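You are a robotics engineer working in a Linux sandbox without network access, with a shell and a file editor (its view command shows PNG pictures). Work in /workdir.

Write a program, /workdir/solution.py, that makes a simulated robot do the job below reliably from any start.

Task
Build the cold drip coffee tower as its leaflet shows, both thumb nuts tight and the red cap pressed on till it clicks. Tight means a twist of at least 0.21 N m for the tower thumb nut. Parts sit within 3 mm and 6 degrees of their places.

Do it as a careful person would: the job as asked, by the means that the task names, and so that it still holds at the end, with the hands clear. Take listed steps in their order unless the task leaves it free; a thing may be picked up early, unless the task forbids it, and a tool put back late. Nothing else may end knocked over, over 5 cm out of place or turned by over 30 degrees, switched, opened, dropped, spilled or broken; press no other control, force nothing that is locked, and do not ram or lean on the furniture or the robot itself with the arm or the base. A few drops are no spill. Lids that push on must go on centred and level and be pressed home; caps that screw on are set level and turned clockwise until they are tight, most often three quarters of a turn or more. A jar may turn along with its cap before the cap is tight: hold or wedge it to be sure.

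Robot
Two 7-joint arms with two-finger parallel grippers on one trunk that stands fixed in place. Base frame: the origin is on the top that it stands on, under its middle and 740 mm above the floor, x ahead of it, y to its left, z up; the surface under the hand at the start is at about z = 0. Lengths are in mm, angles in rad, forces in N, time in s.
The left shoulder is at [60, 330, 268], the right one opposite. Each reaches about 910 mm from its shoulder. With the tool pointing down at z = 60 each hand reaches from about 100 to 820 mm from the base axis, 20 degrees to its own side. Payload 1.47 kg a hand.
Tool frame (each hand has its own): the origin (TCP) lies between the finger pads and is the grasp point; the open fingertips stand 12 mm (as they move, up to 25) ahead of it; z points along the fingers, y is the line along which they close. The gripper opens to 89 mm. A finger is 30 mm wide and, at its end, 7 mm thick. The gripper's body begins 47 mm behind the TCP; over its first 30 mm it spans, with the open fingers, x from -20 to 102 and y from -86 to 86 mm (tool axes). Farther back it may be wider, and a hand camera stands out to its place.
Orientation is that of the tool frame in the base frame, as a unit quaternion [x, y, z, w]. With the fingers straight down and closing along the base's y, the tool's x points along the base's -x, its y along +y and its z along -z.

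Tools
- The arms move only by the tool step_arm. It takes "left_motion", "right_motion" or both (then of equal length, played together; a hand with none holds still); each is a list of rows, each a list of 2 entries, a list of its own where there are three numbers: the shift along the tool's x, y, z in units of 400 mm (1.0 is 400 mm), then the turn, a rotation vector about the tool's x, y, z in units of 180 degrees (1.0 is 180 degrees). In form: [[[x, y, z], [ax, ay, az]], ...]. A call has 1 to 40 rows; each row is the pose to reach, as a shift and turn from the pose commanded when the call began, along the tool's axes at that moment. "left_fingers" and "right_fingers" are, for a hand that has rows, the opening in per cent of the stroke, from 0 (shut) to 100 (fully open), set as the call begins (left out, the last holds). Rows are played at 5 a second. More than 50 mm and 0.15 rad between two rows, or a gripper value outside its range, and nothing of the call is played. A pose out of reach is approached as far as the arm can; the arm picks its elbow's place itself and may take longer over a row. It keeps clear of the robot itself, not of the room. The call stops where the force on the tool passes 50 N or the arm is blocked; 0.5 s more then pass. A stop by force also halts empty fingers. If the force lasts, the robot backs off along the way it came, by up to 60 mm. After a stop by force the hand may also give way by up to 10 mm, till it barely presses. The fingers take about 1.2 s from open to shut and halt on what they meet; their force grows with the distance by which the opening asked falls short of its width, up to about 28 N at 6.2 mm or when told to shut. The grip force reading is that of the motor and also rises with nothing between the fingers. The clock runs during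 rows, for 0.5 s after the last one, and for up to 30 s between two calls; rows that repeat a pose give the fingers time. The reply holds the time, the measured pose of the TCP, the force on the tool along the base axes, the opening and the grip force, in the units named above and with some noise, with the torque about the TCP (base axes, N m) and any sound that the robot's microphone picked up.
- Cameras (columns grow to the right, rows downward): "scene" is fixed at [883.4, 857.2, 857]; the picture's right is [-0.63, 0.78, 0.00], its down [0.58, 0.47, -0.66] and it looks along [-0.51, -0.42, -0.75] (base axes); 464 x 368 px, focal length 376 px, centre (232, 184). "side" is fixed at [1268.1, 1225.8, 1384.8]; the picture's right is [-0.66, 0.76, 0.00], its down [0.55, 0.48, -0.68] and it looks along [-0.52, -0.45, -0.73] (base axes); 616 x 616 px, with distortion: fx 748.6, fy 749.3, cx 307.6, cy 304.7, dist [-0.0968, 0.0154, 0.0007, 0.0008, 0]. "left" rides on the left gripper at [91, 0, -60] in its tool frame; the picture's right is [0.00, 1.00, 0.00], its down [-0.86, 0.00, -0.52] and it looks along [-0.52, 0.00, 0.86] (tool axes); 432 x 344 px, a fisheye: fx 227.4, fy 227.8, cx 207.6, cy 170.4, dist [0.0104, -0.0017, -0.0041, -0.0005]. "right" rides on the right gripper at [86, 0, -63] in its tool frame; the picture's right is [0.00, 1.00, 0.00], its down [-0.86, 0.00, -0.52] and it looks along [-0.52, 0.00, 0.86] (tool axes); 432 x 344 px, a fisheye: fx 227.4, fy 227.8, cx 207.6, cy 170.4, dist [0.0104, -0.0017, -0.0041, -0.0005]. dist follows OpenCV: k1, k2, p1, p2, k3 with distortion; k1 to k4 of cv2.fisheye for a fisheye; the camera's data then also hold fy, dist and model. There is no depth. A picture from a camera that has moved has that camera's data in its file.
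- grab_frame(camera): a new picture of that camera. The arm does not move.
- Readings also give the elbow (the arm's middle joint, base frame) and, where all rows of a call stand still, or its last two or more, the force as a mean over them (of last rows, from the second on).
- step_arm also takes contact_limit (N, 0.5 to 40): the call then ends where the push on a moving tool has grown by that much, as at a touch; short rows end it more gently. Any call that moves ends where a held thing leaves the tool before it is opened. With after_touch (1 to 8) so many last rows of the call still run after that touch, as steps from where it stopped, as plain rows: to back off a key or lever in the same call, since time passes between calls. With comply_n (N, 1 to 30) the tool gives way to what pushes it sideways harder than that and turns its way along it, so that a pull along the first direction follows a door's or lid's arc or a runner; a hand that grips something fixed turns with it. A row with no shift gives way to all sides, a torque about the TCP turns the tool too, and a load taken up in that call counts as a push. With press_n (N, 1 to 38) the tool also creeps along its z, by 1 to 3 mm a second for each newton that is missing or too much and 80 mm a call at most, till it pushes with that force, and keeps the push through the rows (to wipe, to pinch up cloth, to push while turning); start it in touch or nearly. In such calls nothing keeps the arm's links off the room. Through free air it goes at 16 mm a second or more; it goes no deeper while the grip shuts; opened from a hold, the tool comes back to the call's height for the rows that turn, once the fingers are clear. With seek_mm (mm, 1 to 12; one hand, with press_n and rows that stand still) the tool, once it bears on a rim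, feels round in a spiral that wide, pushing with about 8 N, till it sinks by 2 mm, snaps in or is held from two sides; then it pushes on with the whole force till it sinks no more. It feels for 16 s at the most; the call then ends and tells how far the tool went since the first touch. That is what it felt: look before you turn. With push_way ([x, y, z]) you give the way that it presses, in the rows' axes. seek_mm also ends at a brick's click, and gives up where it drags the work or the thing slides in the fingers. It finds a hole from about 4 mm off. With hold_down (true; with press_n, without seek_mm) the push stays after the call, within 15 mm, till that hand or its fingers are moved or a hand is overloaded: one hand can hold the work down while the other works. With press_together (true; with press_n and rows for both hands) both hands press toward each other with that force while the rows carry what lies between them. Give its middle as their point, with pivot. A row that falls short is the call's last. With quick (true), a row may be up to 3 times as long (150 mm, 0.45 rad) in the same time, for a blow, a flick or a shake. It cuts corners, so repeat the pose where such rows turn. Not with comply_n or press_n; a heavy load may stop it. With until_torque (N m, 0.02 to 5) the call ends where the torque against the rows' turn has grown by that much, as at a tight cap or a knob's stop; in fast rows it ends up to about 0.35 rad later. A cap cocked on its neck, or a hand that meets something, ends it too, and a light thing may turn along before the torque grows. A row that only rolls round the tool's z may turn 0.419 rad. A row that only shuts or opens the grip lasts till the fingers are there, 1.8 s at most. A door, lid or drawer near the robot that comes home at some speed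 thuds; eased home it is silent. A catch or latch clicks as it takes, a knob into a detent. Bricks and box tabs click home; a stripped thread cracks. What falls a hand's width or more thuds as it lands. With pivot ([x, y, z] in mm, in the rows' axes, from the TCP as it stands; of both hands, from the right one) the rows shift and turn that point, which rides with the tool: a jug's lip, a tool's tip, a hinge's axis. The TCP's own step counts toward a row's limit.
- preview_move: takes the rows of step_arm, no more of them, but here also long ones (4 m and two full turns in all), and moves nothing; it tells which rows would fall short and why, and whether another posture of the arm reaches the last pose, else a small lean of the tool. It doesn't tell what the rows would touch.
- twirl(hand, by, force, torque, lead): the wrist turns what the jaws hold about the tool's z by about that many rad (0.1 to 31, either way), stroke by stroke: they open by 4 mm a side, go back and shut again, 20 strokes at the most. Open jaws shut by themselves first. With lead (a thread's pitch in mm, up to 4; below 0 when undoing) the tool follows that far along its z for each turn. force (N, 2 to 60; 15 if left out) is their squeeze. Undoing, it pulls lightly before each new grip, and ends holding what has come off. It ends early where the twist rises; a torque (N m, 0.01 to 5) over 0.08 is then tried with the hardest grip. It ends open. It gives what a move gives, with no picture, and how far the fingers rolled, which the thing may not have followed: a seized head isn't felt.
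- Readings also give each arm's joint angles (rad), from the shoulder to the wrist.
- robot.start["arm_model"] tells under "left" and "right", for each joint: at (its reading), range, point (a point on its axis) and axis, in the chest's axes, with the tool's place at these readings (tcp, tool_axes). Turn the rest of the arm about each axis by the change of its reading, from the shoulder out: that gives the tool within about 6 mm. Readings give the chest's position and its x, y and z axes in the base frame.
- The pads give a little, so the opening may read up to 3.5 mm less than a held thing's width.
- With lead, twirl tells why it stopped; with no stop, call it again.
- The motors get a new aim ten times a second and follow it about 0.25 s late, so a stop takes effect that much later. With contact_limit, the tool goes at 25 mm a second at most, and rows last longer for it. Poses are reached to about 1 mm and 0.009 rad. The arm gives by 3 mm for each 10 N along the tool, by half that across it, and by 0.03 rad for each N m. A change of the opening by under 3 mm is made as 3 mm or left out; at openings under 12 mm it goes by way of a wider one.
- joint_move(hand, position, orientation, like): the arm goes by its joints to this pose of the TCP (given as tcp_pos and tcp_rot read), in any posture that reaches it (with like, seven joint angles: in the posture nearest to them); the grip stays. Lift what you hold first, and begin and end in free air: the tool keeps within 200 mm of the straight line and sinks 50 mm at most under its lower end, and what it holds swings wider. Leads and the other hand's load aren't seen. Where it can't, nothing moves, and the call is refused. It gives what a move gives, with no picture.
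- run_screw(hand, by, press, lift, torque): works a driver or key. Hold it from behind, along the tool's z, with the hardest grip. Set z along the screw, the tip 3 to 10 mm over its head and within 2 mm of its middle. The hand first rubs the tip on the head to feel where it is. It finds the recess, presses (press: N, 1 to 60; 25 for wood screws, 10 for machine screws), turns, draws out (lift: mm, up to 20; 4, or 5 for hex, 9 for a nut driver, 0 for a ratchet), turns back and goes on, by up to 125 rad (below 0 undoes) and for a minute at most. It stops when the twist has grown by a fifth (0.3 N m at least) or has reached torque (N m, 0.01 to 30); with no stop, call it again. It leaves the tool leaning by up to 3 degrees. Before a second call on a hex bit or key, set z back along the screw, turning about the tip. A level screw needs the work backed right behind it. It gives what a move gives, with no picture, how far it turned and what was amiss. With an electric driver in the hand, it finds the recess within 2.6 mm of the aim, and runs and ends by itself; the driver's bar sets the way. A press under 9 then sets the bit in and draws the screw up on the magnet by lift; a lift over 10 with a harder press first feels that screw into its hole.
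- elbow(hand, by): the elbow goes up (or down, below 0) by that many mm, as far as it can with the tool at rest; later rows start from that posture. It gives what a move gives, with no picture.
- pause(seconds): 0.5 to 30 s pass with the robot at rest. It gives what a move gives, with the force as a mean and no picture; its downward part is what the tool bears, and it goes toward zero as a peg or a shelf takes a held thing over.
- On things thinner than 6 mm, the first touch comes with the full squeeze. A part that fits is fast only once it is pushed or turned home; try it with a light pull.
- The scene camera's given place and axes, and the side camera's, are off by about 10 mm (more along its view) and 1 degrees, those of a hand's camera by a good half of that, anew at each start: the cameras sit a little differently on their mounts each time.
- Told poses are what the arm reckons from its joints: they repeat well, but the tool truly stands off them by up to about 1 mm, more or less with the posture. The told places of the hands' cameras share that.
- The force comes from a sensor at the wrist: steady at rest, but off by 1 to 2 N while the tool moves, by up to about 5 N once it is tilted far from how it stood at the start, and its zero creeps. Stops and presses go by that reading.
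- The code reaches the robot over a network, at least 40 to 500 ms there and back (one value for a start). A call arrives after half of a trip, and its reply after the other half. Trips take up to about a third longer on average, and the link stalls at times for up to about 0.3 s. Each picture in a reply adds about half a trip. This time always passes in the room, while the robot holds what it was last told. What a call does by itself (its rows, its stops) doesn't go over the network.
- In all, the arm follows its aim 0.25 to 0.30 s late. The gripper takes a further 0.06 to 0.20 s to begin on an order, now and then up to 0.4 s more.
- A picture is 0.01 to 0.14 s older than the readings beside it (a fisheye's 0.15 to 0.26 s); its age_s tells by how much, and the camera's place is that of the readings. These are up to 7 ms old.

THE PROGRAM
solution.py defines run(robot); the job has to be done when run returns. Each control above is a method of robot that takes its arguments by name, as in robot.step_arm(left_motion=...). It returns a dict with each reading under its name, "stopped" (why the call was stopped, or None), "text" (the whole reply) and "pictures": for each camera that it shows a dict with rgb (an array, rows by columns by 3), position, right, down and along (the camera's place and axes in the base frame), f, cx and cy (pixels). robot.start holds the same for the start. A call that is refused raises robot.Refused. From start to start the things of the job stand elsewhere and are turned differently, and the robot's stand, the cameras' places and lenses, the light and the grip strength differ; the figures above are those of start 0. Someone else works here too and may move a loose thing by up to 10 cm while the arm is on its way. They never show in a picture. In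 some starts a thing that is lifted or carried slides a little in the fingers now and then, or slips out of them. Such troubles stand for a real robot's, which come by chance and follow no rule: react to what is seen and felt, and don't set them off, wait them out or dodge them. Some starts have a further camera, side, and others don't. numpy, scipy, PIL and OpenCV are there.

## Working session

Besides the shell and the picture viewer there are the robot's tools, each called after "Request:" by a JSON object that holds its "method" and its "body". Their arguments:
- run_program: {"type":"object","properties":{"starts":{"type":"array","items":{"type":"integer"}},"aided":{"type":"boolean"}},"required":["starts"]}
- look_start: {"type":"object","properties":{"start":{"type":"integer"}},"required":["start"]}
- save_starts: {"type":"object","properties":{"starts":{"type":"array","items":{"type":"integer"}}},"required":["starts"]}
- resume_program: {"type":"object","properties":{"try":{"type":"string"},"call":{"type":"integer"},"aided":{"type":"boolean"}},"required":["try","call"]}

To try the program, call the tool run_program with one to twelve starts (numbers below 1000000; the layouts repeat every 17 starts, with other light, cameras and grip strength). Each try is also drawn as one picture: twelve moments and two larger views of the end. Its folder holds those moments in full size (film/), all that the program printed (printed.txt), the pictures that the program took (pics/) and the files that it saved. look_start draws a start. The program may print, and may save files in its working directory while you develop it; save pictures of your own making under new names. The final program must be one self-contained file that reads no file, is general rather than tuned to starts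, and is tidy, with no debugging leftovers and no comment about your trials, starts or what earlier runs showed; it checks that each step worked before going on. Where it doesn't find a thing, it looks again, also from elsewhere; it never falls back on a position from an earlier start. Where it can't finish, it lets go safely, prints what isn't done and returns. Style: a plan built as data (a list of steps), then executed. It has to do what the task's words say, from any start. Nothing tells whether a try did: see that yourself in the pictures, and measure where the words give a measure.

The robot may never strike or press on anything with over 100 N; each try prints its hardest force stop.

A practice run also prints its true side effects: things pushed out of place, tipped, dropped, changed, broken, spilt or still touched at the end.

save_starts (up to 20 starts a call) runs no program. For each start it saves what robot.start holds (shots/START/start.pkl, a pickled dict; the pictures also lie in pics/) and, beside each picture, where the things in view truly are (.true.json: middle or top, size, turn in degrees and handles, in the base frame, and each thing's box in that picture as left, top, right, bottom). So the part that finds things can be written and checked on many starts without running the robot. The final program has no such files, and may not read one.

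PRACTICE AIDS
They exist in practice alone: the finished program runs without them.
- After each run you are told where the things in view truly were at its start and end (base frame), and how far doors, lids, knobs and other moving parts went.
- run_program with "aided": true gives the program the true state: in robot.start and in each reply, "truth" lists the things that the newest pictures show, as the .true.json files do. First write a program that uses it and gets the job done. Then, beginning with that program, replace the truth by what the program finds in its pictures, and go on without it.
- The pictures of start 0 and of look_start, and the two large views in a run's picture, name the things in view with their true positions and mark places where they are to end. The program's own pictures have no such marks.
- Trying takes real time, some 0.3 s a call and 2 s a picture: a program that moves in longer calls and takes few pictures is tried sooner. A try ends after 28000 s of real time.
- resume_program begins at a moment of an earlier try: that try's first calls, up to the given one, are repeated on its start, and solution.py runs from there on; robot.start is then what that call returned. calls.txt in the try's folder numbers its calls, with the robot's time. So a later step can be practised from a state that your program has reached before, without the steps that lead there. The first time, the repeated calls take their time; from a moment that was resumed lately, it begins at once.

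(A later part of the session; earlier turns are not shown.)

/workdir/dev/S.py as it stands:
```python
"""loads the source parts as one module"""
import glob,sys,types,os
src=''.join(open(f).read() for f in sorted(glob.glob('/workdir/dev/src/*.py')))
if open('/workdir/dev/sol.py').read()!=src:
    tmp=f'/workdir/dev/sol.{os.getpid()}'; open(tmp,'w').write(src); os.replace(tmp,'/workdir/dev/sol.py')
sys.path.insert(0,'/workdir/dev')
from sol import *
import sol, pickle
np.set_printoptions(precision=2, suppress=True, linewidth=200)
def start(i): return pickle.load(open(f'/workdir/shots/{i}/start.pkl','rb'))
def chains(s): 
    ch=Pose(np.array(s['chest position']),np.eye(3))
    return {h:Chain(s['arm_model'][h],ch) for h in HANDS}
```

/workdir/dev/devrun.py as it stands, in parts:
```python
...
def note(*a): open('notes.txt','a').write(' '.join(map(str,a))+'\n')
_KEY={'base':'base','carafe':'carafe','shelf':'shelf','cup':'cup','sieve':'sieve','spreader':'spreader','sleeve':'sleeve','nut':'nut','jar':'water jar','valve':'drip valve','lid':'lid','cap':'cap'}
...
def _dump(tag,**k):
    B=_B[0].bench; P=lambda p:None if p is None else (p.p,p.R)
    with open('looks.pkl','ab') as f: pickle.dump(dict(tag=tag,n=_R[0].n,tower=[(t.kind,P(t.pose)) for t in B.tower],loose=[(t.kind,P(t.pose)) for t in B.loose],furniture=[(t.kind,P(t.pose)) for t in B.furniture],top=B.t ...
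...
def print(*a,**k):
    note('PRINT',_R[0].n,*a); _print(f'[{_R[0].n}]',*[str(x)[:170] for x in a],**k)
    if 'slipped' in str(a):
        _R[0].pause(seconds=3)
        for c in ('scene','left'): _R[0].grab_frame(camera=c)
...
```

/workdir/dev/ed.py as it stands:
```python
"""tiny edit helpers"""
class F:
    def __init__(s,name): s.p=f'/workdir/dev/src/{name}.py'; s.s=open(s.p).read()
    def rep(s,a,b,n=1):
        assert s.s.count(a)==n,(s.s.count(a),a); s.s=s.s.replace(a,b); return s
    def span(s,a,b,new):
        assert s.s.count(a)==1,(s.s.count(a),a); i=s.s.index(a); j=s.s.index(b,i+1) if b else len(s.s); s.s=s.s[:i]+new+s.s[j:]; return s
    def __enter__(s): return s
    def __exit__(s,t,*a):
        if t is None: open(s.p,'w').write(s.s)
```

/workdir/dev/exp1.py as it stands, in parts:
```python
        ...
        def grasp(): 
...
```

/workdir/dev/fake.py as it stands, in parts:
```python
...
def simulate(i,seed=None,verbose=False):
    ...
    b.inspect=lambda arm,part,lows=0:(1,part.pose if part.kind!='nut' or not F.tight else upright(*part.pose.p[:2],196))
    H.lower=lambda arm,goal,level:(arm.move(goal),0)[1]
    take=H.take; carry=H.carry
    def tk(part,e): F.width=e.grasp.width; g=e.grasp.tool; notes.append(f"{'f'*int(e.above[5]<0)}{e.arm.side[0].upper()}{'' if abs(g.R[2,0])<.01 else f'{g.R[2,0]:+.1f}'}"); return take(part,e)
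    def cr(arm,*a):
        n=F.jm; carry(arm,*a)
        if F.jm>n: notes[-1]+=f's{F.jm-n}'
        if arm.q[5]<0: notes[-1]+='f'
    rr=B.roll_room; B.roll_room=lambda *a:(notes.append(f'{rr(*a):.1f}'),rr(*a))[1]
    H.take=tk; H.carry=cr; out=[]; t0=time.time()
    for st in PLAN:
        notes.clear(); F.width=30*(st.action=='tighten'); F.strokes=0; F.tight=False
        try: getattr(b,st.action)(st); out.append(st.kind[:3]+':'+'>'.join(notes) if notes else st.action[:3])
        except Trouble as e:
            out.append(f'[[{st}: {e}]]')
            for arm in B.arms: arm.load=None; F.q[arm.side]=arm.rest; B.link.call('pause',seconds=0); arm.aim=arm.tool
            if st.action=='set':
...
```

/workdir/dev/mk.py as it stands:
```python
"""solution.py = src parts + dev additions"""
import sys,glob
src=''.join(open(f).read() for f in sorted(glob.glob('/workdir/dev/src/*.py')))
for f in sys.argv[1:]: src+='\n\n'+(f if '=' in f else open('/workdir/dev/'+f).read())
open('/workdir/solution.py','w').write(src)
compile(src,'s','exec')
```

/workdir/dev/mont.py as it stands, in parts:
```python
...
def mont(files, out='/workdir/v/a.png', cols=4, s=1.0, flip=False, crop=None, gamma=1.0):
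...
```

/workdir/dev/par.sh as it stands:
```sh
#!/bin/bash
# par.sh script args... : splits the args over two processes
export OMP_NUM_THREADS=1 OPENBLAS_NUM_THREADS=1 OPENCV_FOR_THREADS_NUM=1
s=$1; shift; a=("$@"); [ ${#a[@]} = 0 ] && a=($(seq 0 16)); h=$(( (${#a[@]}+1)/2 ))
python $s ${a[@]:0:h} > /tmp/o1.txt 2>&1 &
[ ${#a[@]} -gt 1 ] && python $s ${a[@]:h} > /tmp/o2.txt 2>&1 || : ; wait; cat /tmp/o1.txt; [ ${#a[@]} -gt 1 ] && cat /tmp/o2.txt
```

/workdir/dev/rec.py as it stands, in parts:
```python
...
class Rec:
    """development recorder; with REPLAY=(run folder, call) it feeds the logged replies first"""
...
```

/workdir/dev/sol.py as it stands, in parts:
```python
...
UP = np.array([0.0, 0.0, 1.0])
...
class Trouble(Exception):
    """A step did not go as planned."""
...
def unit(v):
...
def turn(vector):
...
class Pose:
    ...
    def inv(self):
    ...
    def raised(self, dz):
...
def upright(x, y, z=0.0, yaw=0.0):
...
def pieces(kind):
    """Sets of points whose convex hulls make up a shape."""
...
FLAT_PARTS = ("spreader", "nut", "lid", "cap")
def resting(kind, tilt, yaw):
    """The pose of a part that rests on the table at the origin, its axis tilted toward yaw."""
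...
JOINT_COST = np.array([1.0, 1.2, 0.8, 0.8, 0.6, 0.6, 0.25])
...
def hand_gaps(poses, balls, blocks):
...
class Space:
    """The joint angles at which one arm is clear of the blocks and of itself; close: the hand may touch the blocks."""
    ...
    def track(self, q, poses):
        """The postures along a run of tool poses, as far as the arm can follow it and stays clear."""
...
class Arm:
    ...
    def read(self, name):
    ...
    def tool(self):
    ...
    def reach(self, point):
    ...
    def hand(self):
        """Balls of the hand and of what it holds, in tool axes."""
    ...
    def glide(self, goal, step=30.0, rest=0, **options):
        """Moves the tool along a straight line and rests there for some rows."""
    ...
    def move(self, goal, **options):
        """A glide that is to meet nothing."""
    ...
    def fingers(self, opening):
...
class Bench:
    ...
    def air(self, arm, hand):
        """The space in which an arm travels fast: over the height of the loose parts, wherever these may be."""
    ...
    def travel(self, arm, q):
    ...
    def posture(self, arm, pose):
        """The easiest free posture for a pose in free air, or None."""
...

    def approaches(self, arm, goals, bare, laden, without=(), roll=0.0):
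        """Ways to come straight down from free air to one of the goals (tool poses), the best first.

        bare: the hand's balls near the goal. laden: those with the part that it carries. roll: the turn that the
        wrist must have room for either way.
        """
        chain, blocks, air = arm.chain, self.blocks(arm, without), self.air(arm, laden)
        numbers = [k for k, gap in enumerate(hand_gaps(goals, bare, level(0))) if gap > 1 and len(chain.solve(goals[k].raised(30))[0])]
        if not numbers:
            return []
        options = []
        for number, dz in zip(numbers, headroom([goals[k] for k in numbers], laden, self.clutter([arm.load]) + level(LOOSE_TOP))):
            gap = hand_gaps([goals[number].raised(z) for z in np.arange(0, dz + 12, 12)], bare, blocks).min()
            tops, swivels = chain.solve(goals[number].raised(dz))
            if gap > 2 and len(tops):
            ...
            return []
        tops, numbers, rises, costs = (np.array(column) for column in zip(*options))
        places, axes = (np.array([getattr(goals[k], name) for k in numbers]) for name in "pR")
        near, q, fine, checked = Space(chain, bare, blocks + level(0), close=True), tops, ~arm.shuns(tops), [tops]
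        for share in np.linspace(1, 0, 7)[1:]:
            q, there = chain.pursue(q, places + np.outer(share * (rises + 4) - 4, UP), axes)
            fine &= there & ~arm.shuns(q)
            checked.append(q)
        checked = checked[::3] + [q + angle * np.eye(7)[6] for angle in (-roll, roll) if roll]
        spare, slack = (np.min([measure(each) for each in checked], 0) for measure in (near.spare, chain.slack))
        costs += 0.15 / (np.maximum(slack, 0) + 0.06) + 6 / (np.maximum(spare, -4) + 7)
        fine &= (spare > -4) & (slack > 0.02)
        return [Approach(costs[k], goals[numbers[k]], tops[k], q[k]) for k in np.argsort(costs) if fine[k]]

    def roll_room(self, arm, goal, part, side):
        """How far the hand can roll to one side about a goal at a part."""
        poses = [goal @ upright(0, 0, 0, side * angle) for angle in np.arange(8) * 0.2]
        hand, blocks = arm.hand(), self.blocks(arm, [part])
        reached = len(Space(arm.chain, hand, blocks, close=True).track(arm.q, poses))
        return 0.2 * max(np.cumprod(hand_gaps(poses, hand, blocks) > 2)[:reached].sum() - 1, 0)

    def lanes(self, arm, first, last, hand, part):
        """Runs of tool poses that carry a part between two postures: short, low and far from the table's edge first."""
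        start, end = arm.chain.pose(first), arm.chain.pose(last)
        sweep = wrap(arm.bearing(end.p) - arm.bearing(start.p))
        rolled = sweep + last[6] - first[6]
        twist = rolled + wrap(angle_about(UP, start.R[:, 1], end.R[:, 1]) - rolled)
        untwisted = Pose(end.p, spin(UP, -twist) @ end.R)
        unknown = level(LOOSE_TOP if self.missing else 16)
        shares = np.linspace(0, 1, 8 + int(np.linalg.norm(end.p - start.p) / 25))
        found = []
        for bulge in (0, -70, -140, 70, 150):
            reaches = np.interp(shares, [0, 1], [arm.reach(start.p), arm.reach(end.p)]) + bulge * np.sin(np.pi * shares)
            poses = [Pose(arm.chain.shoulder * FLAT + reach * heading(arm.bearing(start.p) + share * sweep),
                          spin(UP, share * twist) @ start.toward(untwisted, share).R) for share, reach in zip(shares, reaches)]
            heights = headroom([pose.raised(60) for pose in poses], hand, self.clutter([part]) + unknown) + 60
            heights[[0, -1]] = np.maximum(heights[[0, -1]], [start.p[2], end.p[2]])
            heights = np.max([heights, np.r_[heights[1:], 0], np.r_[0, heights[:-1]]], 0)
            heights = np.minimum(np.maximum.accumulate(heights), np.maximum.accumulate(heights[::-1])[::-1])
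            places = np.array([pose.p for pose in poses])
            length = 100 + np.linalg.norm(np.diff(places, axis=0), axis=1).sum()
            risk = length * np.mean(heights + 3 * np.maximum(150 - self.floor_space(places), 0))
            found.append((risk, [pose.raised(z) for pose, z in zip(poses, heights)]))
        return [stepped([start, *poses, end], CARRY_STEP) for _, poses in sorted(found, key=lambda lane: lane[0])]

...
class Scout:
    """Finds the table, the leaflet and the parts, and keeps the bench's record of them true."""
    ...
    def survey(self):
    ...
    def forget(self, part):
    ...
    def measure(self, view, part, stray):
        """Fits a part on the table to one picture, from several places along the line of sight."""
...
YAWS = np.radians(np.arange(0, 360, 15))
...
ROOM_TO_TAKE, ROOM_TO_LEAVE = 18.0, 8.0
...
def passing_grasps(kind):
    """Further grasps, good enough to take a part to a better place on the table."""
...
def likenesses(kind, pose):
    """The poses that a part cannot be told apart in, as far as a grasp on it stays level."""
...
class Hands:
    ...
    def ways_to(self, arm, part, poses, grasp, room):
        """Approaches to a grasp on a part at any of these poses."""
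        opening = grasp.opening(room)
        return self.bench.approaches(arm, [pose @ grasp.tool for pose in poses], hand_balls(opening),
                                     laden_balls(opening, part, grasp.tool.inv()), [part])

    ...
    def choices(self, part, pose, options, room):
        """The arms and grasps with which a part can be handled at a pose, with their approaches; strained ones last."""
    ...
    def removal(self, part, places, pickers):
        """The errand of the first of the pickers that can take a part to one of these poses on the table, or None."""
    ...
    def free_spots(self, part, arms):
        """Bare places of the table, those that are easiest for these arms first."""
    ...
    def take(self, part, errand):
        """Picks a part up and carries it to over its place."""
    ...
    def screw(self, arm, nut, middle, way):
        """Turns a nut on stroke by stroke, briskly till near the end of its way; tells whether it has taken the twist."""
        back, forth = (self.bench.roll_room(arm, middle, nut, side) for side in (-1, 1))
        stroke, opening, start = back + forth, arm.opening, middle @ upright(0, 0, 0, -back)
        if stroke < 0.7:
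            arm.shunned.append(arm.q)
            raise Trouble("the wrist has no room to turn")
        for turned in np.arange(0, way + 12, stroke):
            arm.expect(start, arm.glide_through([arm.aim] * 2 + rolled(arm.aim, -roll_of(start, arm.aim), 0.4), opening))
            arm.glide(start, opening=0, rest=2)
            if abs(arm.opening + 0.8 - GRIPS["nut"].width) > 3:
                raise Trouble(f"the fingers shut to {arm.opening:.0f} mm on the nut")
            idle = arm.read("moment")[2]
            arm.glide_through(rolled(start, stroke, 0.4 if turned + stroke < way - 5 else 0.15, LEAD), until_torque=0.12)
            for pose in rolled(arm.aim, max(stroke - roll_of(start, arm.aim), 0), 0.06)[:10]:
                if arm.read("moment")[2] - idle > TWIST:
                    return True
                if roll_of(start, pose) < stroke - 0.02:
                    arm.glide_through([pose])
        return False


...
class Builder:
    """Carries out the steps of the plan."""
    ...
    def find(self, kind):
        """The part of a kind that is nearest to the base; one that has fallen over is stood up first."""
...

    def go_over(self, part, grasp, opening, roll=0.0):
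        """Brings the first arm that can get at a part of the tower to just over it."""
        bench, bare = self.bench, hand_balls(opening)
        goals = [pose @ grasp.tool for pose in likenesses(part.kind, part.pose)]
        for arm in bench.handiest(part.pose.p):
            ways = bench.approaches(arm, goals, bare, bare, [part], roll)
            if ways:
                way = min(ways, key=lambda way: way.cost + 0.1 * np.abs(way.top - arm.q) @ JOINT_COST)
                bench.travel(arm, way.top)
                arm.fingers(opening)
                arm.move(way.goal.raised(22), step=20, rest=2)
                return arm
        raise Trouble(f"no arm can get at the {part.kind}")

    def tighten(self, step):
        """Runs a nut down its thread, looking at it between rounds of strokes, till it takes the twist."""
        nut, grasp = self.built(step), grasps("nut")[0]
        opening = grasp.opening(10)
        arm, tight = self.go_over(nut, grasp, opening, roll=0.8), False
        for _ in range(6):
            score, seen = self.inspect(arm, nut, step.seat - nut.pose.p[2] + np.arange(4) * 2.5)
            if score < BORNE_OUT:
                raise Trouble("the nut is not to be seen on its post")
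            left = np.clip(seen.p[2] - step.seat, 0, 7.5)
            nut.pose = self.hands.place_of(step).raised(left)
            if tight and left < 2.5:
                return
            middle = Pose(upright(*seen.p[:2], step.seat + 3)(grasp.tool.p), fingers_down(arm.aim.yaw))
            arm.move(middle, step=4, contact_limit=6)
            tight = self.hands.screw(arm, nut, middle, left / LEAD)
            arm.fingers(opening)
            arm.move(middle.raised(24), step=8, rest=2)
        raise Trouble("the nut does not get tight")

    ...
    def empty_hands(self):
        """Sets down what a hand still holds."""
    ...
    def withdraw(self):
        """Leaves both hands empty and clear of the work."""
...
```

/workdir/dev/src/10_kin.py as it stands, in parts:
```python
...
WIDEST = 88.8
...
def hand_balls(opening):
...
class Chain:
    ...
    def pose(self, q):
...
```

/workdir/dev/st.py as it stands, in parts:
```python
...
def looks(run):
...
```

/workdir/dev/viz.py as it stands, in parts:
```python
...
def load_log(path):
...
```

```bash
cd /workdir/dev; python - <<'E'
from ed import F
with F('55_bench') as f:
    f.rep("laden, without=(), roll=0.0):","laden, part):")
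    f.rep('''        bare: the hand's balls near the goal. laden: those with the part that it carries. roll: the turn that the
        wrist must have room for either way.
''','''        bare: the hand's balls near the goal, where it may touch the part. laden: those with what it carries.
''')
    f.rep("self.blocks(arm, without), self.air(arm, laden)","self.blocks(arm, [part]), self.air(arm, laden)")
    f.rep('''        checked = checked[::3] + [q + angle * np.eye(7)[6] for angle in (-roll, roll) if roll]
        spare, slack = (np.min([measure(each) for each in checked], 0)''','''        spare, slack = (np.min([measure(each) for each in checked[::3]], 0)''')
    f.span("    def roll_room","    def lanes",'''    def roll_room(self, arm, q, goal, hand, part):
        """How far a hand can roll back and forth about a goal at a part, from a posture."""
        blocks, rooms = self.blocks(arm, [part]), []
        for side in (-1, 1):
            poses = [goal @ upright(0, 0, 0, side * angle) for angle in np.arange(8) * 0.2]
            reached = len(Space(arm.chain, hand, blocks, close=True).track(q, poses))
            rooms.append(0.2 * max(np.cumprod(hand_gaps(poses, hand, blocks) > 2)[:reached].sum() - 1, 0))
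        return rooms

''')
with F('70_build') as f:
    f.rep("grasp.tool.inv()), [part])","grasp.tool.inv()), part)")
    f.rep("back, forth = (self.bench.roll_room(arm, middle, nut, side) for side in (-1, 1))","back, forth = self.bench.roll_room(arm, arm.q, middle, arm.hand(), nut)")
with F('80_plan') as f:
    f.span("    def go_over","    def tighten",'''    def go_over(self, part, grasp, opening, rolling=False):
        """Brings the arm that can best get at a part of the tower (and roll about it) to just over it."""
        bench, bare = self.bench, hand_balls(opening)
        goals = [pose @ grasp.tool for pose in likenesses(part.kind, part.pose)]
        options = [(way.cost + 0.1 * np.abs(way.top - arm.q) @ JOINT_COST + abs(arm.reach(part.pose.p) - 420) / 300, arm, way)
                   for arm in bench.arms for way in bench.approaches(arm, goals, bare, bare, part)]
        least, best = np.inf, None
        for cost, arm, way in sorted(options, key=lambda option: option[0]):
            if rolling and cost < least:
                cost += 4 / (sum(bench.roll_room(arm, way.bottom, way.goal, bare, part)) + 0.05) - 1.4
            if cost < least:
                least, best = cost, (arm, way)
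        if not best:
            raise Trouble(f"no arm can get at the {part.kind}")
        arm, way = best
        bench.travel(arm, way.top)
        arm.fingers(opening)
        arm.move(way.goal.raised(22), step=20, rest=2)
        return arm

''')
    f.rep("opening, roll=0.8), False","opening, rolling=True), False")
s=open('fake.py').read()
s=s.replace("""rr=B.roll_room; B.roll_room=lambda *a:(notes.append(f'{rr(*a):.1f}'),rr(*a))[1]""","""sc=H.screw; H.screw=lambda arm,nut,middle,way:(notes.append(f'{arm.side[0]}{sum(B.roll_room(arm,arm.q,middle,arm.hand(),nut)):.1f}'),sc(arm,nut,middle,way))[1]""")
open('fake.py','w').write(s)
E
time ./par.sh fake.py 3 4 6 11 12 16
```

```text
3 None [272. 326.] car:fLf she:fLf cup:Ls5 sie:Ls8 spr:Ls7 sle:Ls4 sle:Ls5 she:Ls6 nut:Ls7 nut:l1.8 nut:L nut:r2.8 jar:Ls4 val:L+0.2s2 lid:Ls3 cap:Ls5 pre | sim 781s 389 calls odd 0 cpu 49s
4 None [263. 292.] car:fLs4f she:Ls3 cup:L sie:Ls3 spr:Ls11 sle:L sle:L+0.2 she:Ls9 nut:L nut:l2.8 nut:Ls8 nut:l2.0 jar:L val:Ls3 lid:Ls9 cap:Ls7 pre | sim 757s 379 calls odd 0 cpu 64s
6 None [267. 394.] car:fLs3f she:L cup:L sie:Ls3 spr:fLf sle:fLf sle:Ls9 she:L-0.5>L nut:Ls10 nut:l2.0 nut:L nut:l2.8 jar:Ls3 val:Ls5 lid:Ls5 cap:Ls7 pre | sim 792s 398 calls odd 0 cpu 56s
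11 None [281. 324.] car:fLf she:fLf cup:Ls5 sie:L spr:Ls8 sle:Ls4 sle:Ls3 she:Ls4 nut:Ls3 nut:l2.8 nut:R nut:l2.8 jar:Ls4 val:Ls4 lid:Ls3 cap:Ls5 pre | sim 754s 377 calls odd 0 cpu 47s
12 None [240. 285.] car:fLs3f she:L+0.2s5>L cup:L sie:Ls8 spr:L sle:R sle:fLs4f she:L nut:R nut:l2.8 nut:L nut:l2.6 jar:L val:L lid:fLf cap:L pre | sim 757s 373 calls odd 0 cpu 49s
16 None [244. 301.] car:fLs3f she:fLf cup:fLs3f sie:R spr:fLs4f sle:L sle:R she:fLs2f nut:fLf nut:l2.2 nut:Ls4 nut:r2.8 jar:fLf val:L-0.2s4 lid:L+0.2s2 cap:L+0.2 pre | sim 798s 402 calls odd 0 cpu 89s
real	3m7.505s
user	5m49.980s
sys	0m5.124s
```

```bash
cd /workdir/dev; cat fake2.py probe_nut.py; python - <<'E'
from viz import *
log=load_log('026_start112'); 
for n,k,r in log[::-1]:
    if r.get('truth'): print(r['truth'][0]); break
E
python slips.py 023 2>&1 | cut -c1-220 | tail -30
```

```text
"""feasibility of standing fallen parts up"""
from fake import *
def setup(i):
    F=Fake(i); b=Builder(F); B=b.bench; (cx,cy,w,h,a),leaf,T=world(i)
    B.top=block(cx,cy,0,0,half=(w,h),yaw=a); B.room=[block(*upright(cx,cy,0,a)([0,h+1000-WALL_TRIM,0])[:2],0,2000,half=(3000,1000),yaw=a)]; B.furniture=[leaf]
    B.tower=[t for t in T if t.kind=='base']; B.loose=[t for t in T if t.kind!='base']; B.missing=[]
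    for arm in B.arms[::-1]: B.park(arm)
    H=b.hands; b.scout.measure=lambda *a:None; H.confirm=lambda *a:None; H.sight_load=lambda *a:1
    for arm in B.arms: arm.look=lambda:None
    return F,b,B,H
def trial(seed):
    R=np.random.default_rng(seed); F,b,B,H=setup(seed%17); kinds=['sieve','valve','sleeve','cup','cap','jar','carafe','sleeve','valve','-nut','-lid','-spreader','-cap']
    kind=kinds[seed%13]; inv=kind[0]=='-'; kind=kind.strip('-')
    for st in PLAN:
        if st.kind==kind: break
        if st.action=='set':
            p=[p for p in B.loose if p.kind==st.kind][0]; B.loose.remove(p); p.pose=H.place_of(st); B.tower.append(p)
    t=[p for p in B.loose if p.kind==kind][0]; old=t.pose
    for _ in range(300):
        t.pose=upright(*(old.p[:2]+R.uniform()*(B.base.pose.p-old.p)[:2]+R.normal(size=2)*50))@resting(kind,np.pi if inv else SIDE_TILTS[kind],R.uniform(-3.2,3.2)); bl=thing_balls(t); P=np.column_stack([t.pose(bl[:,:3]),bl[:,3]])
        if gaps([P],[x for u in B.things if u is not t for x in thing_blocks(u)])[0]>8 and (B.floor_space(P[:,:3]*FLAT)-P[:,3]).min()>10: break
    notes=[f'{seed} {kind} {t.pose.p[:2].round()} gap {gaps([P],[x for u in B.things if u is not t for x in thing_blocks(u)])[0]:.0f}']; take=H.take; t0=time.time(); got=[]
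    def tk(part,e):
        F.width=e.grasp.width; got.append(e); j=F.jm; take(part,e)
        notes.append(f"{e.arm.side[0]} {np.degrees(np.arcsin((e.origin@e.grasp.tool).R[2,0])):.0f}>{np.degrees(np.arcsin((e.place@e.grasp.tool).R[2,0])):.0f} tilt{np.degrees(e.place.tilt):.0f} lift{e.place(np.vstack(pieces(kind)))[:,2].min():.0f} jm{F.jm-j}")
    H.take=tk; b.scout.forget=lambda p:None
    try:
        for _ in range(4):
            H.stand_up(t); e=got[-1]; t.pose=e.place.raised(-e.place(np.vstack(pieces(kind)))[:,2].min())
            if t.pose.tilt<.1: break
    except Trouble as e: notes.append(f'[[{e}]]')
    print(*notes,f'cpu {time.time()-t0:.0f}',sep=' | ',flush=True)
if __name__=='__main__':
    for a in sys.argv[1:]: trial(int(a))

np.set_printoptions(precision=2, suppress=True, linewidth=200)
PLAN[:]=[s for s in PLAN if s.kind in('shelf','sleeve','nut')][:6]
def screw(self, arm, nut, middle, way):
    back, forth = (self.bench.roll_room(arm, middle, nut, side) for side in (-1, 1))
    stroke, opening, turned = back + forth, arm.opening, 0.0
    print('room',back,forth,'way',way)
    start = middle @ upright(0, 0, 0, -back)
    while turned < way + 12:
        rows = rolled(arm.aim, angle_about(middle.R[:, 2], arm.aim.R[:, 0], middle.R[:, 0]) - back, 0.4)
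        arm.expect(start, arm.glide_through([arm.aim] * 2 + [Pose(middle.p, row.R) for row in rows], opening))
        arm.glide(start, opening=0, rest=2)
        idle = arm.read("moment")[2]; o=arm.opening
        if turned+stroke<way-3.5:
            stopped = arm.glide_through(rolled(start, stroke, 0.4, LEAD), until_torque=TWIST)
            print(round(turned,1),o,idle,arm.read('moment'),arm.read('contact_force'),stopped,arm.q)
        else:
            M=[]
            for p in rolled(start,stroke,0.06,LEAD):
                arm.glide_through([p]); M.append(arm.read('moment')[2]-idle)
                if abs(M[-1])>.04: print('  ',len(M),arm.read('moment'),arm.read('contact_force'),round(angle_about(middle.R[:,2],start.R[:,0],arm.tool.R[:,0]),3))
                if abs(M[-1])>.5 or sum(abs(m)>.1 for m in M)>7: print(round(turned,1),np.array(M)); return True
            print(round(turned,1),np.abs(M).max())
        turned += stroke
    return False
Hands.screw=screw
{'name': 'drip tower base', 'centre': [195.0, 3.0, 106.0], 'size': [202.0, 112.0, 212.0], 'yaw': 174.0, 'tilt': 0, 'foot_top_z': [0.0, 212.0]}
023_start142 175 step_arm stemmed sieve gripped [417.8, 272.7, 78.7] open 11.9 | call from [418.3, 272.3, 98.6] +2.4s to [491.9, 366.9, 124.7] +5.6s open 0.0 [] -> [([559.0, 293.0, 13.0], 102), ([1247.0, 110.0, -727.0], 
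023_start142 467 step_arm tower thumb nut gripped [386.7, 68.8, 28.6] open 29.2 | call from [386.3, 68.7, 48.3] +2.4s to [493.8, 174.6, 150.3] +7.6s open 0.0 ['heard: thud'] -> [([496.0, 66.0, 8.0], 0), ([339.0, 386.0, 2
023_start146 328 step_arm tower thumb nut gripped [179.9, -101.3, 28.0] open 29.2 | call from [179.8, -101.0, 48.5] +1.3s to [293.9, -111.5, 152.9] +6.4s open 0.0 ['heard: thud'] -> [([295.0, -126.0, 8.0], 0), ([422.0, 2
023_start150 331 step_arm tower thumb nut gripped [521.4, 519.1, 28.3] open 29.2 | call from [520.7, 518.8, 48.9] +1.6s to [521.2, 519.0, 50.8] +2.3s open 0.0 [] -> [([219.0, 275.0, 203.0], 0), ([520.0, 518.0, 8.0], 0)]
```

```bash
cd /workdir/dev; cat > probe_fall.py <<'E'
KINDS=globals().get('KINDS',['valve','sieve','cap','cup','sleeve','-nut','-lid','-spreader','jar','-cap'])
def tru(kind):
    for n,k,r in _R[0].log[::-1]:
        if n=='grab_frame':
            T=[(t['centre'],t['yaw'],t['tilt']) for t in r.get('truth',[]) if t['name'].endswith(_KEY[kind])]
            if T: return T
def mid(p): 
    P=p.pose(np.vstack(pieces(p.kind))); return (P.min(0)+P.max(0))/2
_ex=Scout.examine
def ex(self,part,views):
    a=(mid(part),np.degrees(part.pose.tilt)); _dump('examine',part=(part.kind,part.pose.p,part.pose.R)); _ex(self,part,views)
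    note('  ',_R[0].n,'examine',part.kind,'far',*a,'near',mid(part),round(np.degrees(part.pose.tilt)),'dir',round(np.degrees(np.arctan2(part.pose.R[1,2],part.pose.R[0,2]))),part in self.bench.loose,'true',tru(part.kind))
Scout.examine=ex
def run(robot):
    _R[0]=Rec(robot); b=Builder(_R[0]); _B[0]=b; H=b.hands; B=b.bench; dice=np.random.default_rng(1)
    b.scout.survey()
    for kind in KINDS:
        inv=kind[0]=='-'; kind=kind.strip('-'); note('==',_R[0].n,B.link.reading['time_s'],kind,inv)
        try:
            b.empty_hands(); part=b.find(kind)
            pickers=list(itertools.islice(H.choices(part,part.pose,passing_grasps(kind),ROOM_TO_TAKE),4))
            for spot in H.free_spots(part,[pickers[0][0]]):
                e=H.removal(part,[spot@resting(kind,np.pi/2 if kind in FLAT_PARTS else 1.3,yaw).raised(3) for yaw in YAWS],pickers)
                if e: break
            H.take(part,e); arm=e.arm
            if inv:
                c=part.pose(7*UP); ax=unit(np.cross(UP,part.pose.R[:,2])); T=Pose(c,turn(0.42*ax))@Pose(-c); arm.glide((T@arm.aim).raised(-5))
            else: arm.glide(arm.aim.raised(-12),step=4,contact_limit=4)
            arm.load=None; arm.fingers(min(arm.opening+14,WIDEST)); arm.move(arm.aim.raised(60),rest=8); b.scout.forget(part)
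        except Exception as x:
            note('  LAY FAILED',repr(x)); continue
        note('  laid',_R[0].n)
        for _ in range(3):
            try:
                b.empty_hands(); p=b.find(kind); note('  STOOD',_R[0].n,mid(p),tru(kind)); break
            except Trouble as x: note('  TROUBLE',_R[0].n,x)
    b.withdraw()
E
cd ..; python dev/mk.py rec.py devrun.py probe_fall.py
```

```text
(no output)
```

Request:
{"method": "run_program", "body": {"starts": [109], "aided": true}}

```text
start 109: the program ran to its end; ended at 1242 s after 566 calls; force stops 0; side effects: none; picture: runs/027_start109/film.png
truly, at the start (base frame, mm): drip tower base middle [531.0, 228.0, 106.0], turned 123.0 degrees; amber carafe middle [174.0, 261.0, 33.0], turned -62.0 degrees; tower shelf middle [-17.0, 169.0, 6.0], turned 36.0 degrees; white filter cup middle [272.0, -91.0, 27.0], turned 53.0 degrees; stemmed sieve middle [299.0, 17.0, 32.0], turned 105.0 degrees; black drip spreader middle [133.0, 158.0, 8.0], turned -49.0 degrees; brass post sleeve middle [199.0, 27.0, 33.0], turned 10.0 degrees; brass post sleeve middle [635.0, 315.0, 33.0], turned -99.0 degrees; tower shelf middle [557.0, 484.0, 6.0], turned -137.0 degrees; clear water jar middle [357.0, 350.0, 34.0], turned 0.0 degrees; drip valve middle [444.0, 383.0, 44.0], turned -104.0 degrees; wooden jar lid middle [461.0, 108.0, 8.0], turned -41.0 degrees; tower thumb nut middle [311.0, 127.0, 8.0], turned 46.0 degrees; tower thumb nut middle [221.0, 82.0, 8.0], turned -8.0 degrees; red valve cap middle [693.0, 390.0, 8.0], turned -23.0 degrees; cold drip tower leaflet middle [326.0, 602.0, 133.0], turned 53.0 degrees
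truly, at the end (base frame, mm):
```

```bash
cd /workdir; grep -v ' carry ' runs/027_start109/notes.txt | cut -c1-250
```

```text
== 30 84.4 valve False
   36 confirm left err [-0.8 -0.3 -0. ] true z 0.0 tilt 0
   38 confirm left err [-0.7 -0.8  0. ] true z 0.0 tilt 0
  laid 47
   68 examine valve far [396.6 181.2  14.3] 97.97578296737078 near [395.5 182.4  14.1] 98 dir -88 True true [([396.0, 182.0, 9.0], -157.0, 98)]
   76 confirm left err [-1.2 43.4 29.1] true z -15.0 tilt 98
   78 confirm left err [-1.  43.3 29.1] true z -15.0 tilt 98
   95 sight_load 0.66 hold [14.9  0.2 47.2] tilt 0.4 err [-0.8  1.   1. ] true z 17.0 tilt 0
   122 examine valve far [400.  200.   44.1] 0.0 near [399.6 198.9  43.9] 0 dir -55 True true [([400.0, 199.0, 44.0], -69.0, 0)]
  STOOD 122 [399.6 198.9  43.9] [([400.0, 199.0, 44.0], -69.0, 0)]
== 122 270.5 sieve False
   133 confirm right err [-0.5  1.2 -0. ] true z 0.0 tilt 0
   135 confirm right err [ 0.1  0.3 -0.1] true z 0.0 tilt 0
  laid 143
   188 examine sieve far [334.6  17.3  19.6] 103.13240312354819 near [335.1  16.5  19.6] 103 dir 137 True true [([331.0, 22.0, 13.0], 30.0, 103)]
  TROUBLE 196 the sieve is not where it was
   247 examine sieve far [333.6  16.3  19.6] 103.13240312354819 near [334.9  16.3  19.6] 103 dir 137 True true [([331.0, 22.0, 13.0], 30.0, 103)]
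  TROUBLE 255 the sieve is not where it was
   280 examine sieve far [333.   19.1  19.6] 103.13240312354819 near [334.8  16.2  19.8] 103 dir 137 True true [([331.0, 22.0, 13.0], 30.0, 103)]
  TROUBLE 290 the sieve is not where it was
== 290 633.0 cap False
  LAY FAILED AttributeError("'NoneType' object has no attribute 'arm'")
== 290 633.0 cup False
   299 confirm left err [0.6 0.1 0.1] true z 0.0 tilt 0
   301 confirm left err [0.6 0.2 0.1] true z 0.0 tilt 0
  LAY FAILED Trouble('the fingers shut to 52 mm on the cup')
== 303 664.1 sleeve False
   311 confirm left err [-0.1  0.5 -0. ] true z 0.0 tilt 0
   313 confirm left err [-0.   0.7 -0. ] true z 0.0 tilt 0
  laid 322
   353 examine cup far [271.8 -92.1  27.2] 0.0 near [270.6 -91.8  27.2] 0 dir -19 True true [([271.0, -92.0, 27.0], 48.0, 0)]
   364 examine sieve far [334.5  25.6  19.6] 103.13240312354819 near [334.3  22.8  19.2] 103 dir 137 True true [([330.0, 29.0, 13.0], 30.0, 103)]
   380 examine sleeve far [344.4 -36.   10.9] 90.0 near [342.8 -37.   10.3] 90 dir -136 True true [([199.0, 27.0, 33.0], 10.0, 0), ([343.0, -37.0, 10.0], 134.0, 90)]
  TROUBLE 380 no arm can stand the sleeve up
  TROUBLE 380 no arm can stand the sleeve up
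  TROUBLE 380 no arm can stand the sleeve up
== 380 836.9 nut True
  LAY FAILED AttributeError("'NoneType' object has no attribute 'arm'")
== 380 836.9 lid True
   391 confirm left err [ 0.1 -0.5 -0.1] true z 0.0 tilt 0
   393 confirm left err [ 0.4 -0.2 -0. ] true z 0.0 tilt 0
  LAY FAILED Trouble('the left hand did not get where it was sent (out of reach)')
== 402 891.6 spreader True
   414 confirm right err [0.2 0.4 0. ] true z 0.0 tilt 0
   416 confirm right err [0.4 0.5 0.5] true z 0.0 tilt 0
  LAY FAILED Trouble('the right hand did not get where it was sent (out of reach)')
== 425 946.0 jar False
   441 confirm left (no truth)
   443 confirm left (no truth)
  laid 452
   490 examine spreader far [182.9 141.6   7.5] 180.0 near [183.  142.1   7.1] 180 dir -13 True true [([134.0, 159.0, 8.0], -49.0, 0)]
   502 examine jar far [417.6 390.9  29.3] 90.0 near [418.5 391.2  28.9] 90 dir -13 True true [([357.0, 350.0, 34.0], 0.0, 0)]
   508 confirm left (no truth)
   510 confirm left (no truth)
   525 sight_load 0.3 hold [26.7 -0.2 43.2] tilt 0.1 (no truth)
   552 examine lid far [423.1 159.1   7.8] 0.0 near [424.  162.5   7.4] 0 dir -53 True true [([424.0, 162.0, 8.0], -145.0, 0)]
   563 examine jar far [400.  400.   34.1] 0.0 near [399.7 400.   34.1] 0 dir 110 True true [([357.0, 350.0, 34.0], 0.0, 0)]
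  STOOD 563 [399.7 400.   34.1] [([357.0, 350.0, 34.0], 0.0, 0)]
== 563 1229.6 cap True
  LAY FAILED AttributeError("'NoneType' object has no attribute 'arm'")
```

View /workdir/runs/027_start109/film.png

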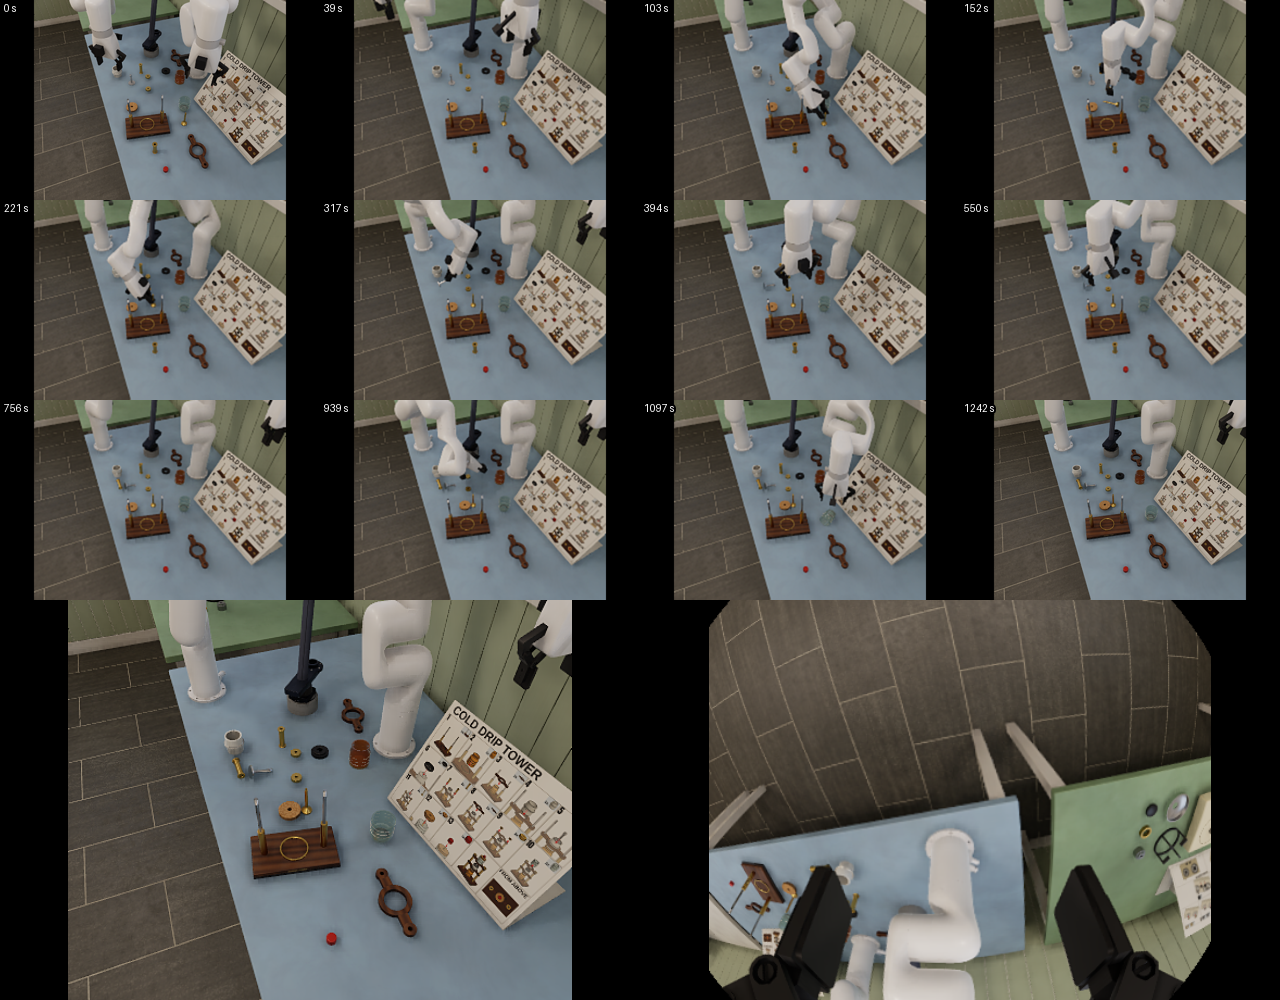

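```bash
cd /workdir/dev; python lg.py 027_start109 393 432 q | cut -c1-300; python - <<'E'
from st import *
run='027_start109'
L,(V,M,log)=looks(run)
ims=[]
for k in (196,255,290,486,488,490):
    v=[v for v in V if v.k==k]
    if v: ims.append(cv2.resize(np.uint8(v[0].rgb[...,::-1]),None,fx=1.3,fy=1.3))
    else: print('no view',k)
mont(ims,3)
E
```

```text
393 pic left
394 871s step_ l 5x [-14.6   0.2  14.7] contact_limit=8.0 | [459.0, 98.8, 27.4] F [-0.9, 0.1, 0.4] o 75.9   [1.69, 0.97, -0.98, 1.94, 0.1, 1.03, 2.02]
395 874s step_ l 8x [0. 0. 0.] fingers=0.0 | [459.0, 98.8, 27.8] F [-0.8, -0.1, 0.5] o 58.1   [1.69, 0.97, -0.99, 1.94, 0.1, 1.03, 2.02]
396 pic left
397 877s step_ l 3x [ 14.3  -0.  -13.9] | [459.5, 99.4, 48.1] F [-1.0, 0.1, -0.2] o 58.1   [1.71, 0.93, -1.02, 1.94, 0.08, 1.05, 2.01]
398 882s step_ l 22x [ 15.9  -3.  -37.5] | [453.0, 84.7, 85.5] F [-0.1, 0.0, 0.0] o 58.1   [1.09, 0.54, -0.54, 1.8, 0.1, 1.27, -0.44]
399 885s step_ l 7x [12.9  4.4 22.5] | [450.3, 80.1, 59.3] F [-1.2, -0.1, 0.3] o 58.1   [1.21, 0.7, -0.48, 1.73, -0.24, 1.33, -0.7]
400 886s step_ l 4x [11.2  0.   8.8] | [454.3, 75.5, 56.8] F [-3.5, 6.1, 28.0] o 58.1   [1.23, 0.98, -0.48, 1.43, -0.32, 1.64, -0.69]
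401 888s step_ l 3x [0. 0. 0.] fingers=81.2 | [454.3, 76.0, 56.4] F [-3.1, 6.2, 28.3] o 72.1   [1.23, 0.97, -0.48, 1.43, -0.32, 1.64, -0.69]
402 892s step_ l 11x [-53.4  -0.1 -27.4] | [449.9, 73.1, 105.3] F [-1.2, 0.2, 0.3] o 72.1   [1.27, 0.97, -0.52, 1.36, -0.35, 1.79, -0.74]
403 897s step_ l 4x [-83.5   0.1 -33.7] | [449.7, 72.8, 195.4] F [-1.2, 0.3, 0.2] o 72.1   [1.29, 0.83, -0.55, 1.35, -0.43, 1.92, -0.83]
404 900s joint l like [0.92, 0.61, -0.46, 1.38, -0.36, 1.89, -0.67] got [0.901, 0.609, -0.429, 1.375, -0.367, 1.899, -0.661] | [502.4, 183.3, 237.2] F [-0.8, -0.2, 0.2] o 72.1   
405 902s joint l like [0.55, 0.4, -0.38, 1.41, -0.29, 1.86, -0.52] got [0.562, 0.398, -0.382, 1.412, -0.284, 1.861, -0.522] | [520.7, 304.4, 293.0] F [-1.0, 0.1, 0.3] o 72.1   
406 903s joint l like [0.19, 0.19, -0.29, 1.44, -0.22, 1.84, -0.37] got [0.18, 0.182, -0.279, 1.44, -0.22, 1.833, -0.367] | [499.6, 424.1, 360.3] F [-0.6, 0.1, 0.2] o 72.1   
407 905s joint l like [-0.27, -0.02, -0.18, 1.5, -0.12, 1.81, -0.18] got [0.003, -0.023, -0.438, 1.511, -0.124, 1.81, -0.168] | [424.7, 535.6, 412.9] F [-0.4, -0.2, 0.4] o 72.1   
408 907s joint l like [-0.72, -0.22, -0.07, 1.57, -0.01, 1.79, 0.01] got [-0.7, -0.225, -0.077, 1.58, -0.017, 1.789, 0.021] | [325.4, 601.4, 467.2] F [-0.5, 0.0, 0.2] o 72.1   
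409 909s joint r like [-1.02, -0.2, 0.56, 1.85, -0.2, 1.21, 0.13] got [-1.007, -0.19, 0.555, 1.845, -0.204, 1.216, 0.136] | [483.4, -572.4, 390.4] F [-0.1, 0.0, 0.1] o 88.5   
410 910s joint r like [-1.02, -0.17, 1.11, 2.12, -0.39, 0.64, 0.25] got [-0.986, -0.147, 1.08, 2.114, -0.44, 0.658, 0.284] | [610.9, -315.8, 297.8] F [0.1, 0.6, 0.3] o 88.5   
411 912s joint r like [-1.03, -0.14, 1.65, 2.4, -0.59, 0.06, 0.37] got [-1.028, -0.159, 1.662, 2.398, -0.52, 0.063, 0.323] | [490.2, 11.7, 200.2] F [-0.5, 1.3, 0.5] o 88.5   
412 914s joint r like [-1.04, -0.11, 2.2, 2.67, -0.78, -0.51, 0.5] got [-0.96, -0.133, 2.119, 2.662, -0.813, -0.52, 0.532] | [132.5, 150.0, 148.3] F [0.2, 0.8, 0.5] o 88.5   
413 917s step_ r 4x [0. 0. 0.] fingers=78.8 | [132.7, 149.7, 148.3] F [-0.1, 0.6, 0.2] o 70.3   [-0.97, -0.13, 2.12, 2.66, -0.83, -0.52, 0.55]
414 pic right
415 920s step_ r 7x [-72.1   0.6  68.9] | [133.4, 147.9, 48.3] F [-0.1, 0.6, 0.1] o 70.3   [-1.13, -0.66, 2.33, 2.61, -0.62, -0.96, 0.57]
416 pic right
417 923s step_ r 4x [-14.1   0.2  13.8] contact_limit=8.0 | [133.6, 148.2, 28.7] F [-0.1, 0.5, 0.2] o 70.3   [-1.15, -0.74, 2.37, 2.58, -0.57, -1.01, 0.58]
418 926s step_ r 8x [0. 0. 0.] fingers=0.0 | [133.6, 148.0, 28.7] F [-0.1, 0.5, 0.4] o 50.8   [-1.15, -0.74, 2.37, 2.58, -0.57, -1.01, 0.58]
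419 pic right
420 929s step_ r 3x [ 14.3   0.  -13.9] | [133.4, 148.2, 48.1] F [-0.2, 0.7, 0.0] o 50.8   [-1.12, -0.66, 2.32, 2.6, -0.62, -0.96, 0.58]
421 935s step_ r 22x [ -62.8   -5.2 -126.8] | [128.4, 13.7, 91.8] F [-0.3, 0.3, 0.1] o 50.8   [-0.86, -0.33, 2.11, 2.22, -2.75, -0.67, 0.1]
422 939s step_ r 16x [-117.6   47.3   50.7] | [167.8, 139.8, 57.0] F [-0.1, 0.0, 0.2] o 50.8   [-1.91, -0.88, 2.71, 1.72, -1.9, -1.23, -2.54]
423 941s step_ r 4x [11.8  0.   8.7] | [174.5, 140.9, 55.7] F [-2.9, -1.0, 30.3] o 50.8   [-2.09, -1.05, 2.84, 1.63, -1.78, -1.42, -2.7]
424 943s step_ r 4x [0. 0. 0.] fingers=73.0 | [174.6, 140.8, 55.9] F [-2.3, -2.5, 32.4] o 64.8   [-2.09, -1.05, 2.84, 1.63, -1.78, -1.42, -2.7]
425 946s step_ r 11x [-53.1  -0.3 -28. ] | [175.4, 135.3, 102.1] F [-0.4, -0.4, 0.1] o 64.8   [-2.12, -1.0, 2.87, 1.65, -1.79, -1.52, -2.68]
426 950s step_ r 4x [-88.3  -0.3 -35.1] | [175.5, 136.2, 197.4] F [-0.3, -0.4, 0.0] o 64.8   [-2.09, -0.78, 2.84, 1.68, -1.83, -1.57, -2.51]
427 952s joint r like [-1.94, -0.7, 2.43, 1.67, -1.57, -1.09, -2.15] got [-1.988, -0.684, 2.505, 1.662, -1.607, -1.054, -2.149] | [368.0, 195.2, 193.7] F [-0.1, 0.6, 0.3] o 64.8   
428 954s joint r like [-1.78, -0.62, 2.03, 1.65, -1.31, -0.61, -1.79] got [-1.765, -0.663, 1.976, 1.634, -1.304, -0.646, -1.751] | [589.3, 137.4, 330.7] F [-0.1, 1.0, 0.5] o 64.8   
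429 956s joint r like [-1.63, -0.54, 1.63, 1.63, -1.05, -0.13, -1.43] got [-1.628, -0.545, 1.625, 1.649, -0.979, -0.138, -1.499] | [708.9, -60.3, 533.1] F [0.1, 0.1, -0.1] o 64.8   
430 958s joint r like [-1.48, -0.46, 1.22, 1.62, -0.78, 0.35, -1.08] got [-1.478, -0.459, 1.23, 1.616, -0.812, 0.356, -1.054] | [676.9, -330.3, 668.0] F [-0.2, 0.3, -0.4] o 64.8   
431 960s joint r like [-1.33, -0.38, 0.82, 1.6, -0.52, 0.83, -0.72] got [-1.283, -0.368, 0.803, 1.602, -0.56, 0.843, -0.696] | [538.9, -563.2, 663.2] F [-0.2, 0.2, 0.1] o 64.8   
432 962s joint r like [-1.17, -0.3, 0.42, 1.59, -0.26, 1.31, -0.36] got [-1.157, -0.295, 0.41, 1.583, -0.262, 1.316, -0.358] | [382.6, -670.6, 562.0] F [-0.3, 0.0, 0.2] o 64.8   
no view 486
no view 488Traceback (most recent call last):
  File "<stdin>", line 9, in <module>
  File "/workdir/dev/mont.py", line 15, in mont
    cv2.imwrite(out,np.vstack([np.hstack(ims[k:k+cols]) for k in range(0,len(ims),cols)]))
    ~~~~~~~~~~~^^^^^^^^^^^^^^^^^^^^^^^^^^^^^^^^^^^^^^^^^^^^^^^^^^^^^^^^^^^^^^^^^^^^^^^^^^^
cv2.error: OpenCV(4.12.0) :-1: error: (-5:Bad argument) in function 'imwrite'
> Overload resolution failed:
>  - Expected 'filename' to be a str or path-like object
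>  - Expected 'filename' to be a str or path-like object
```

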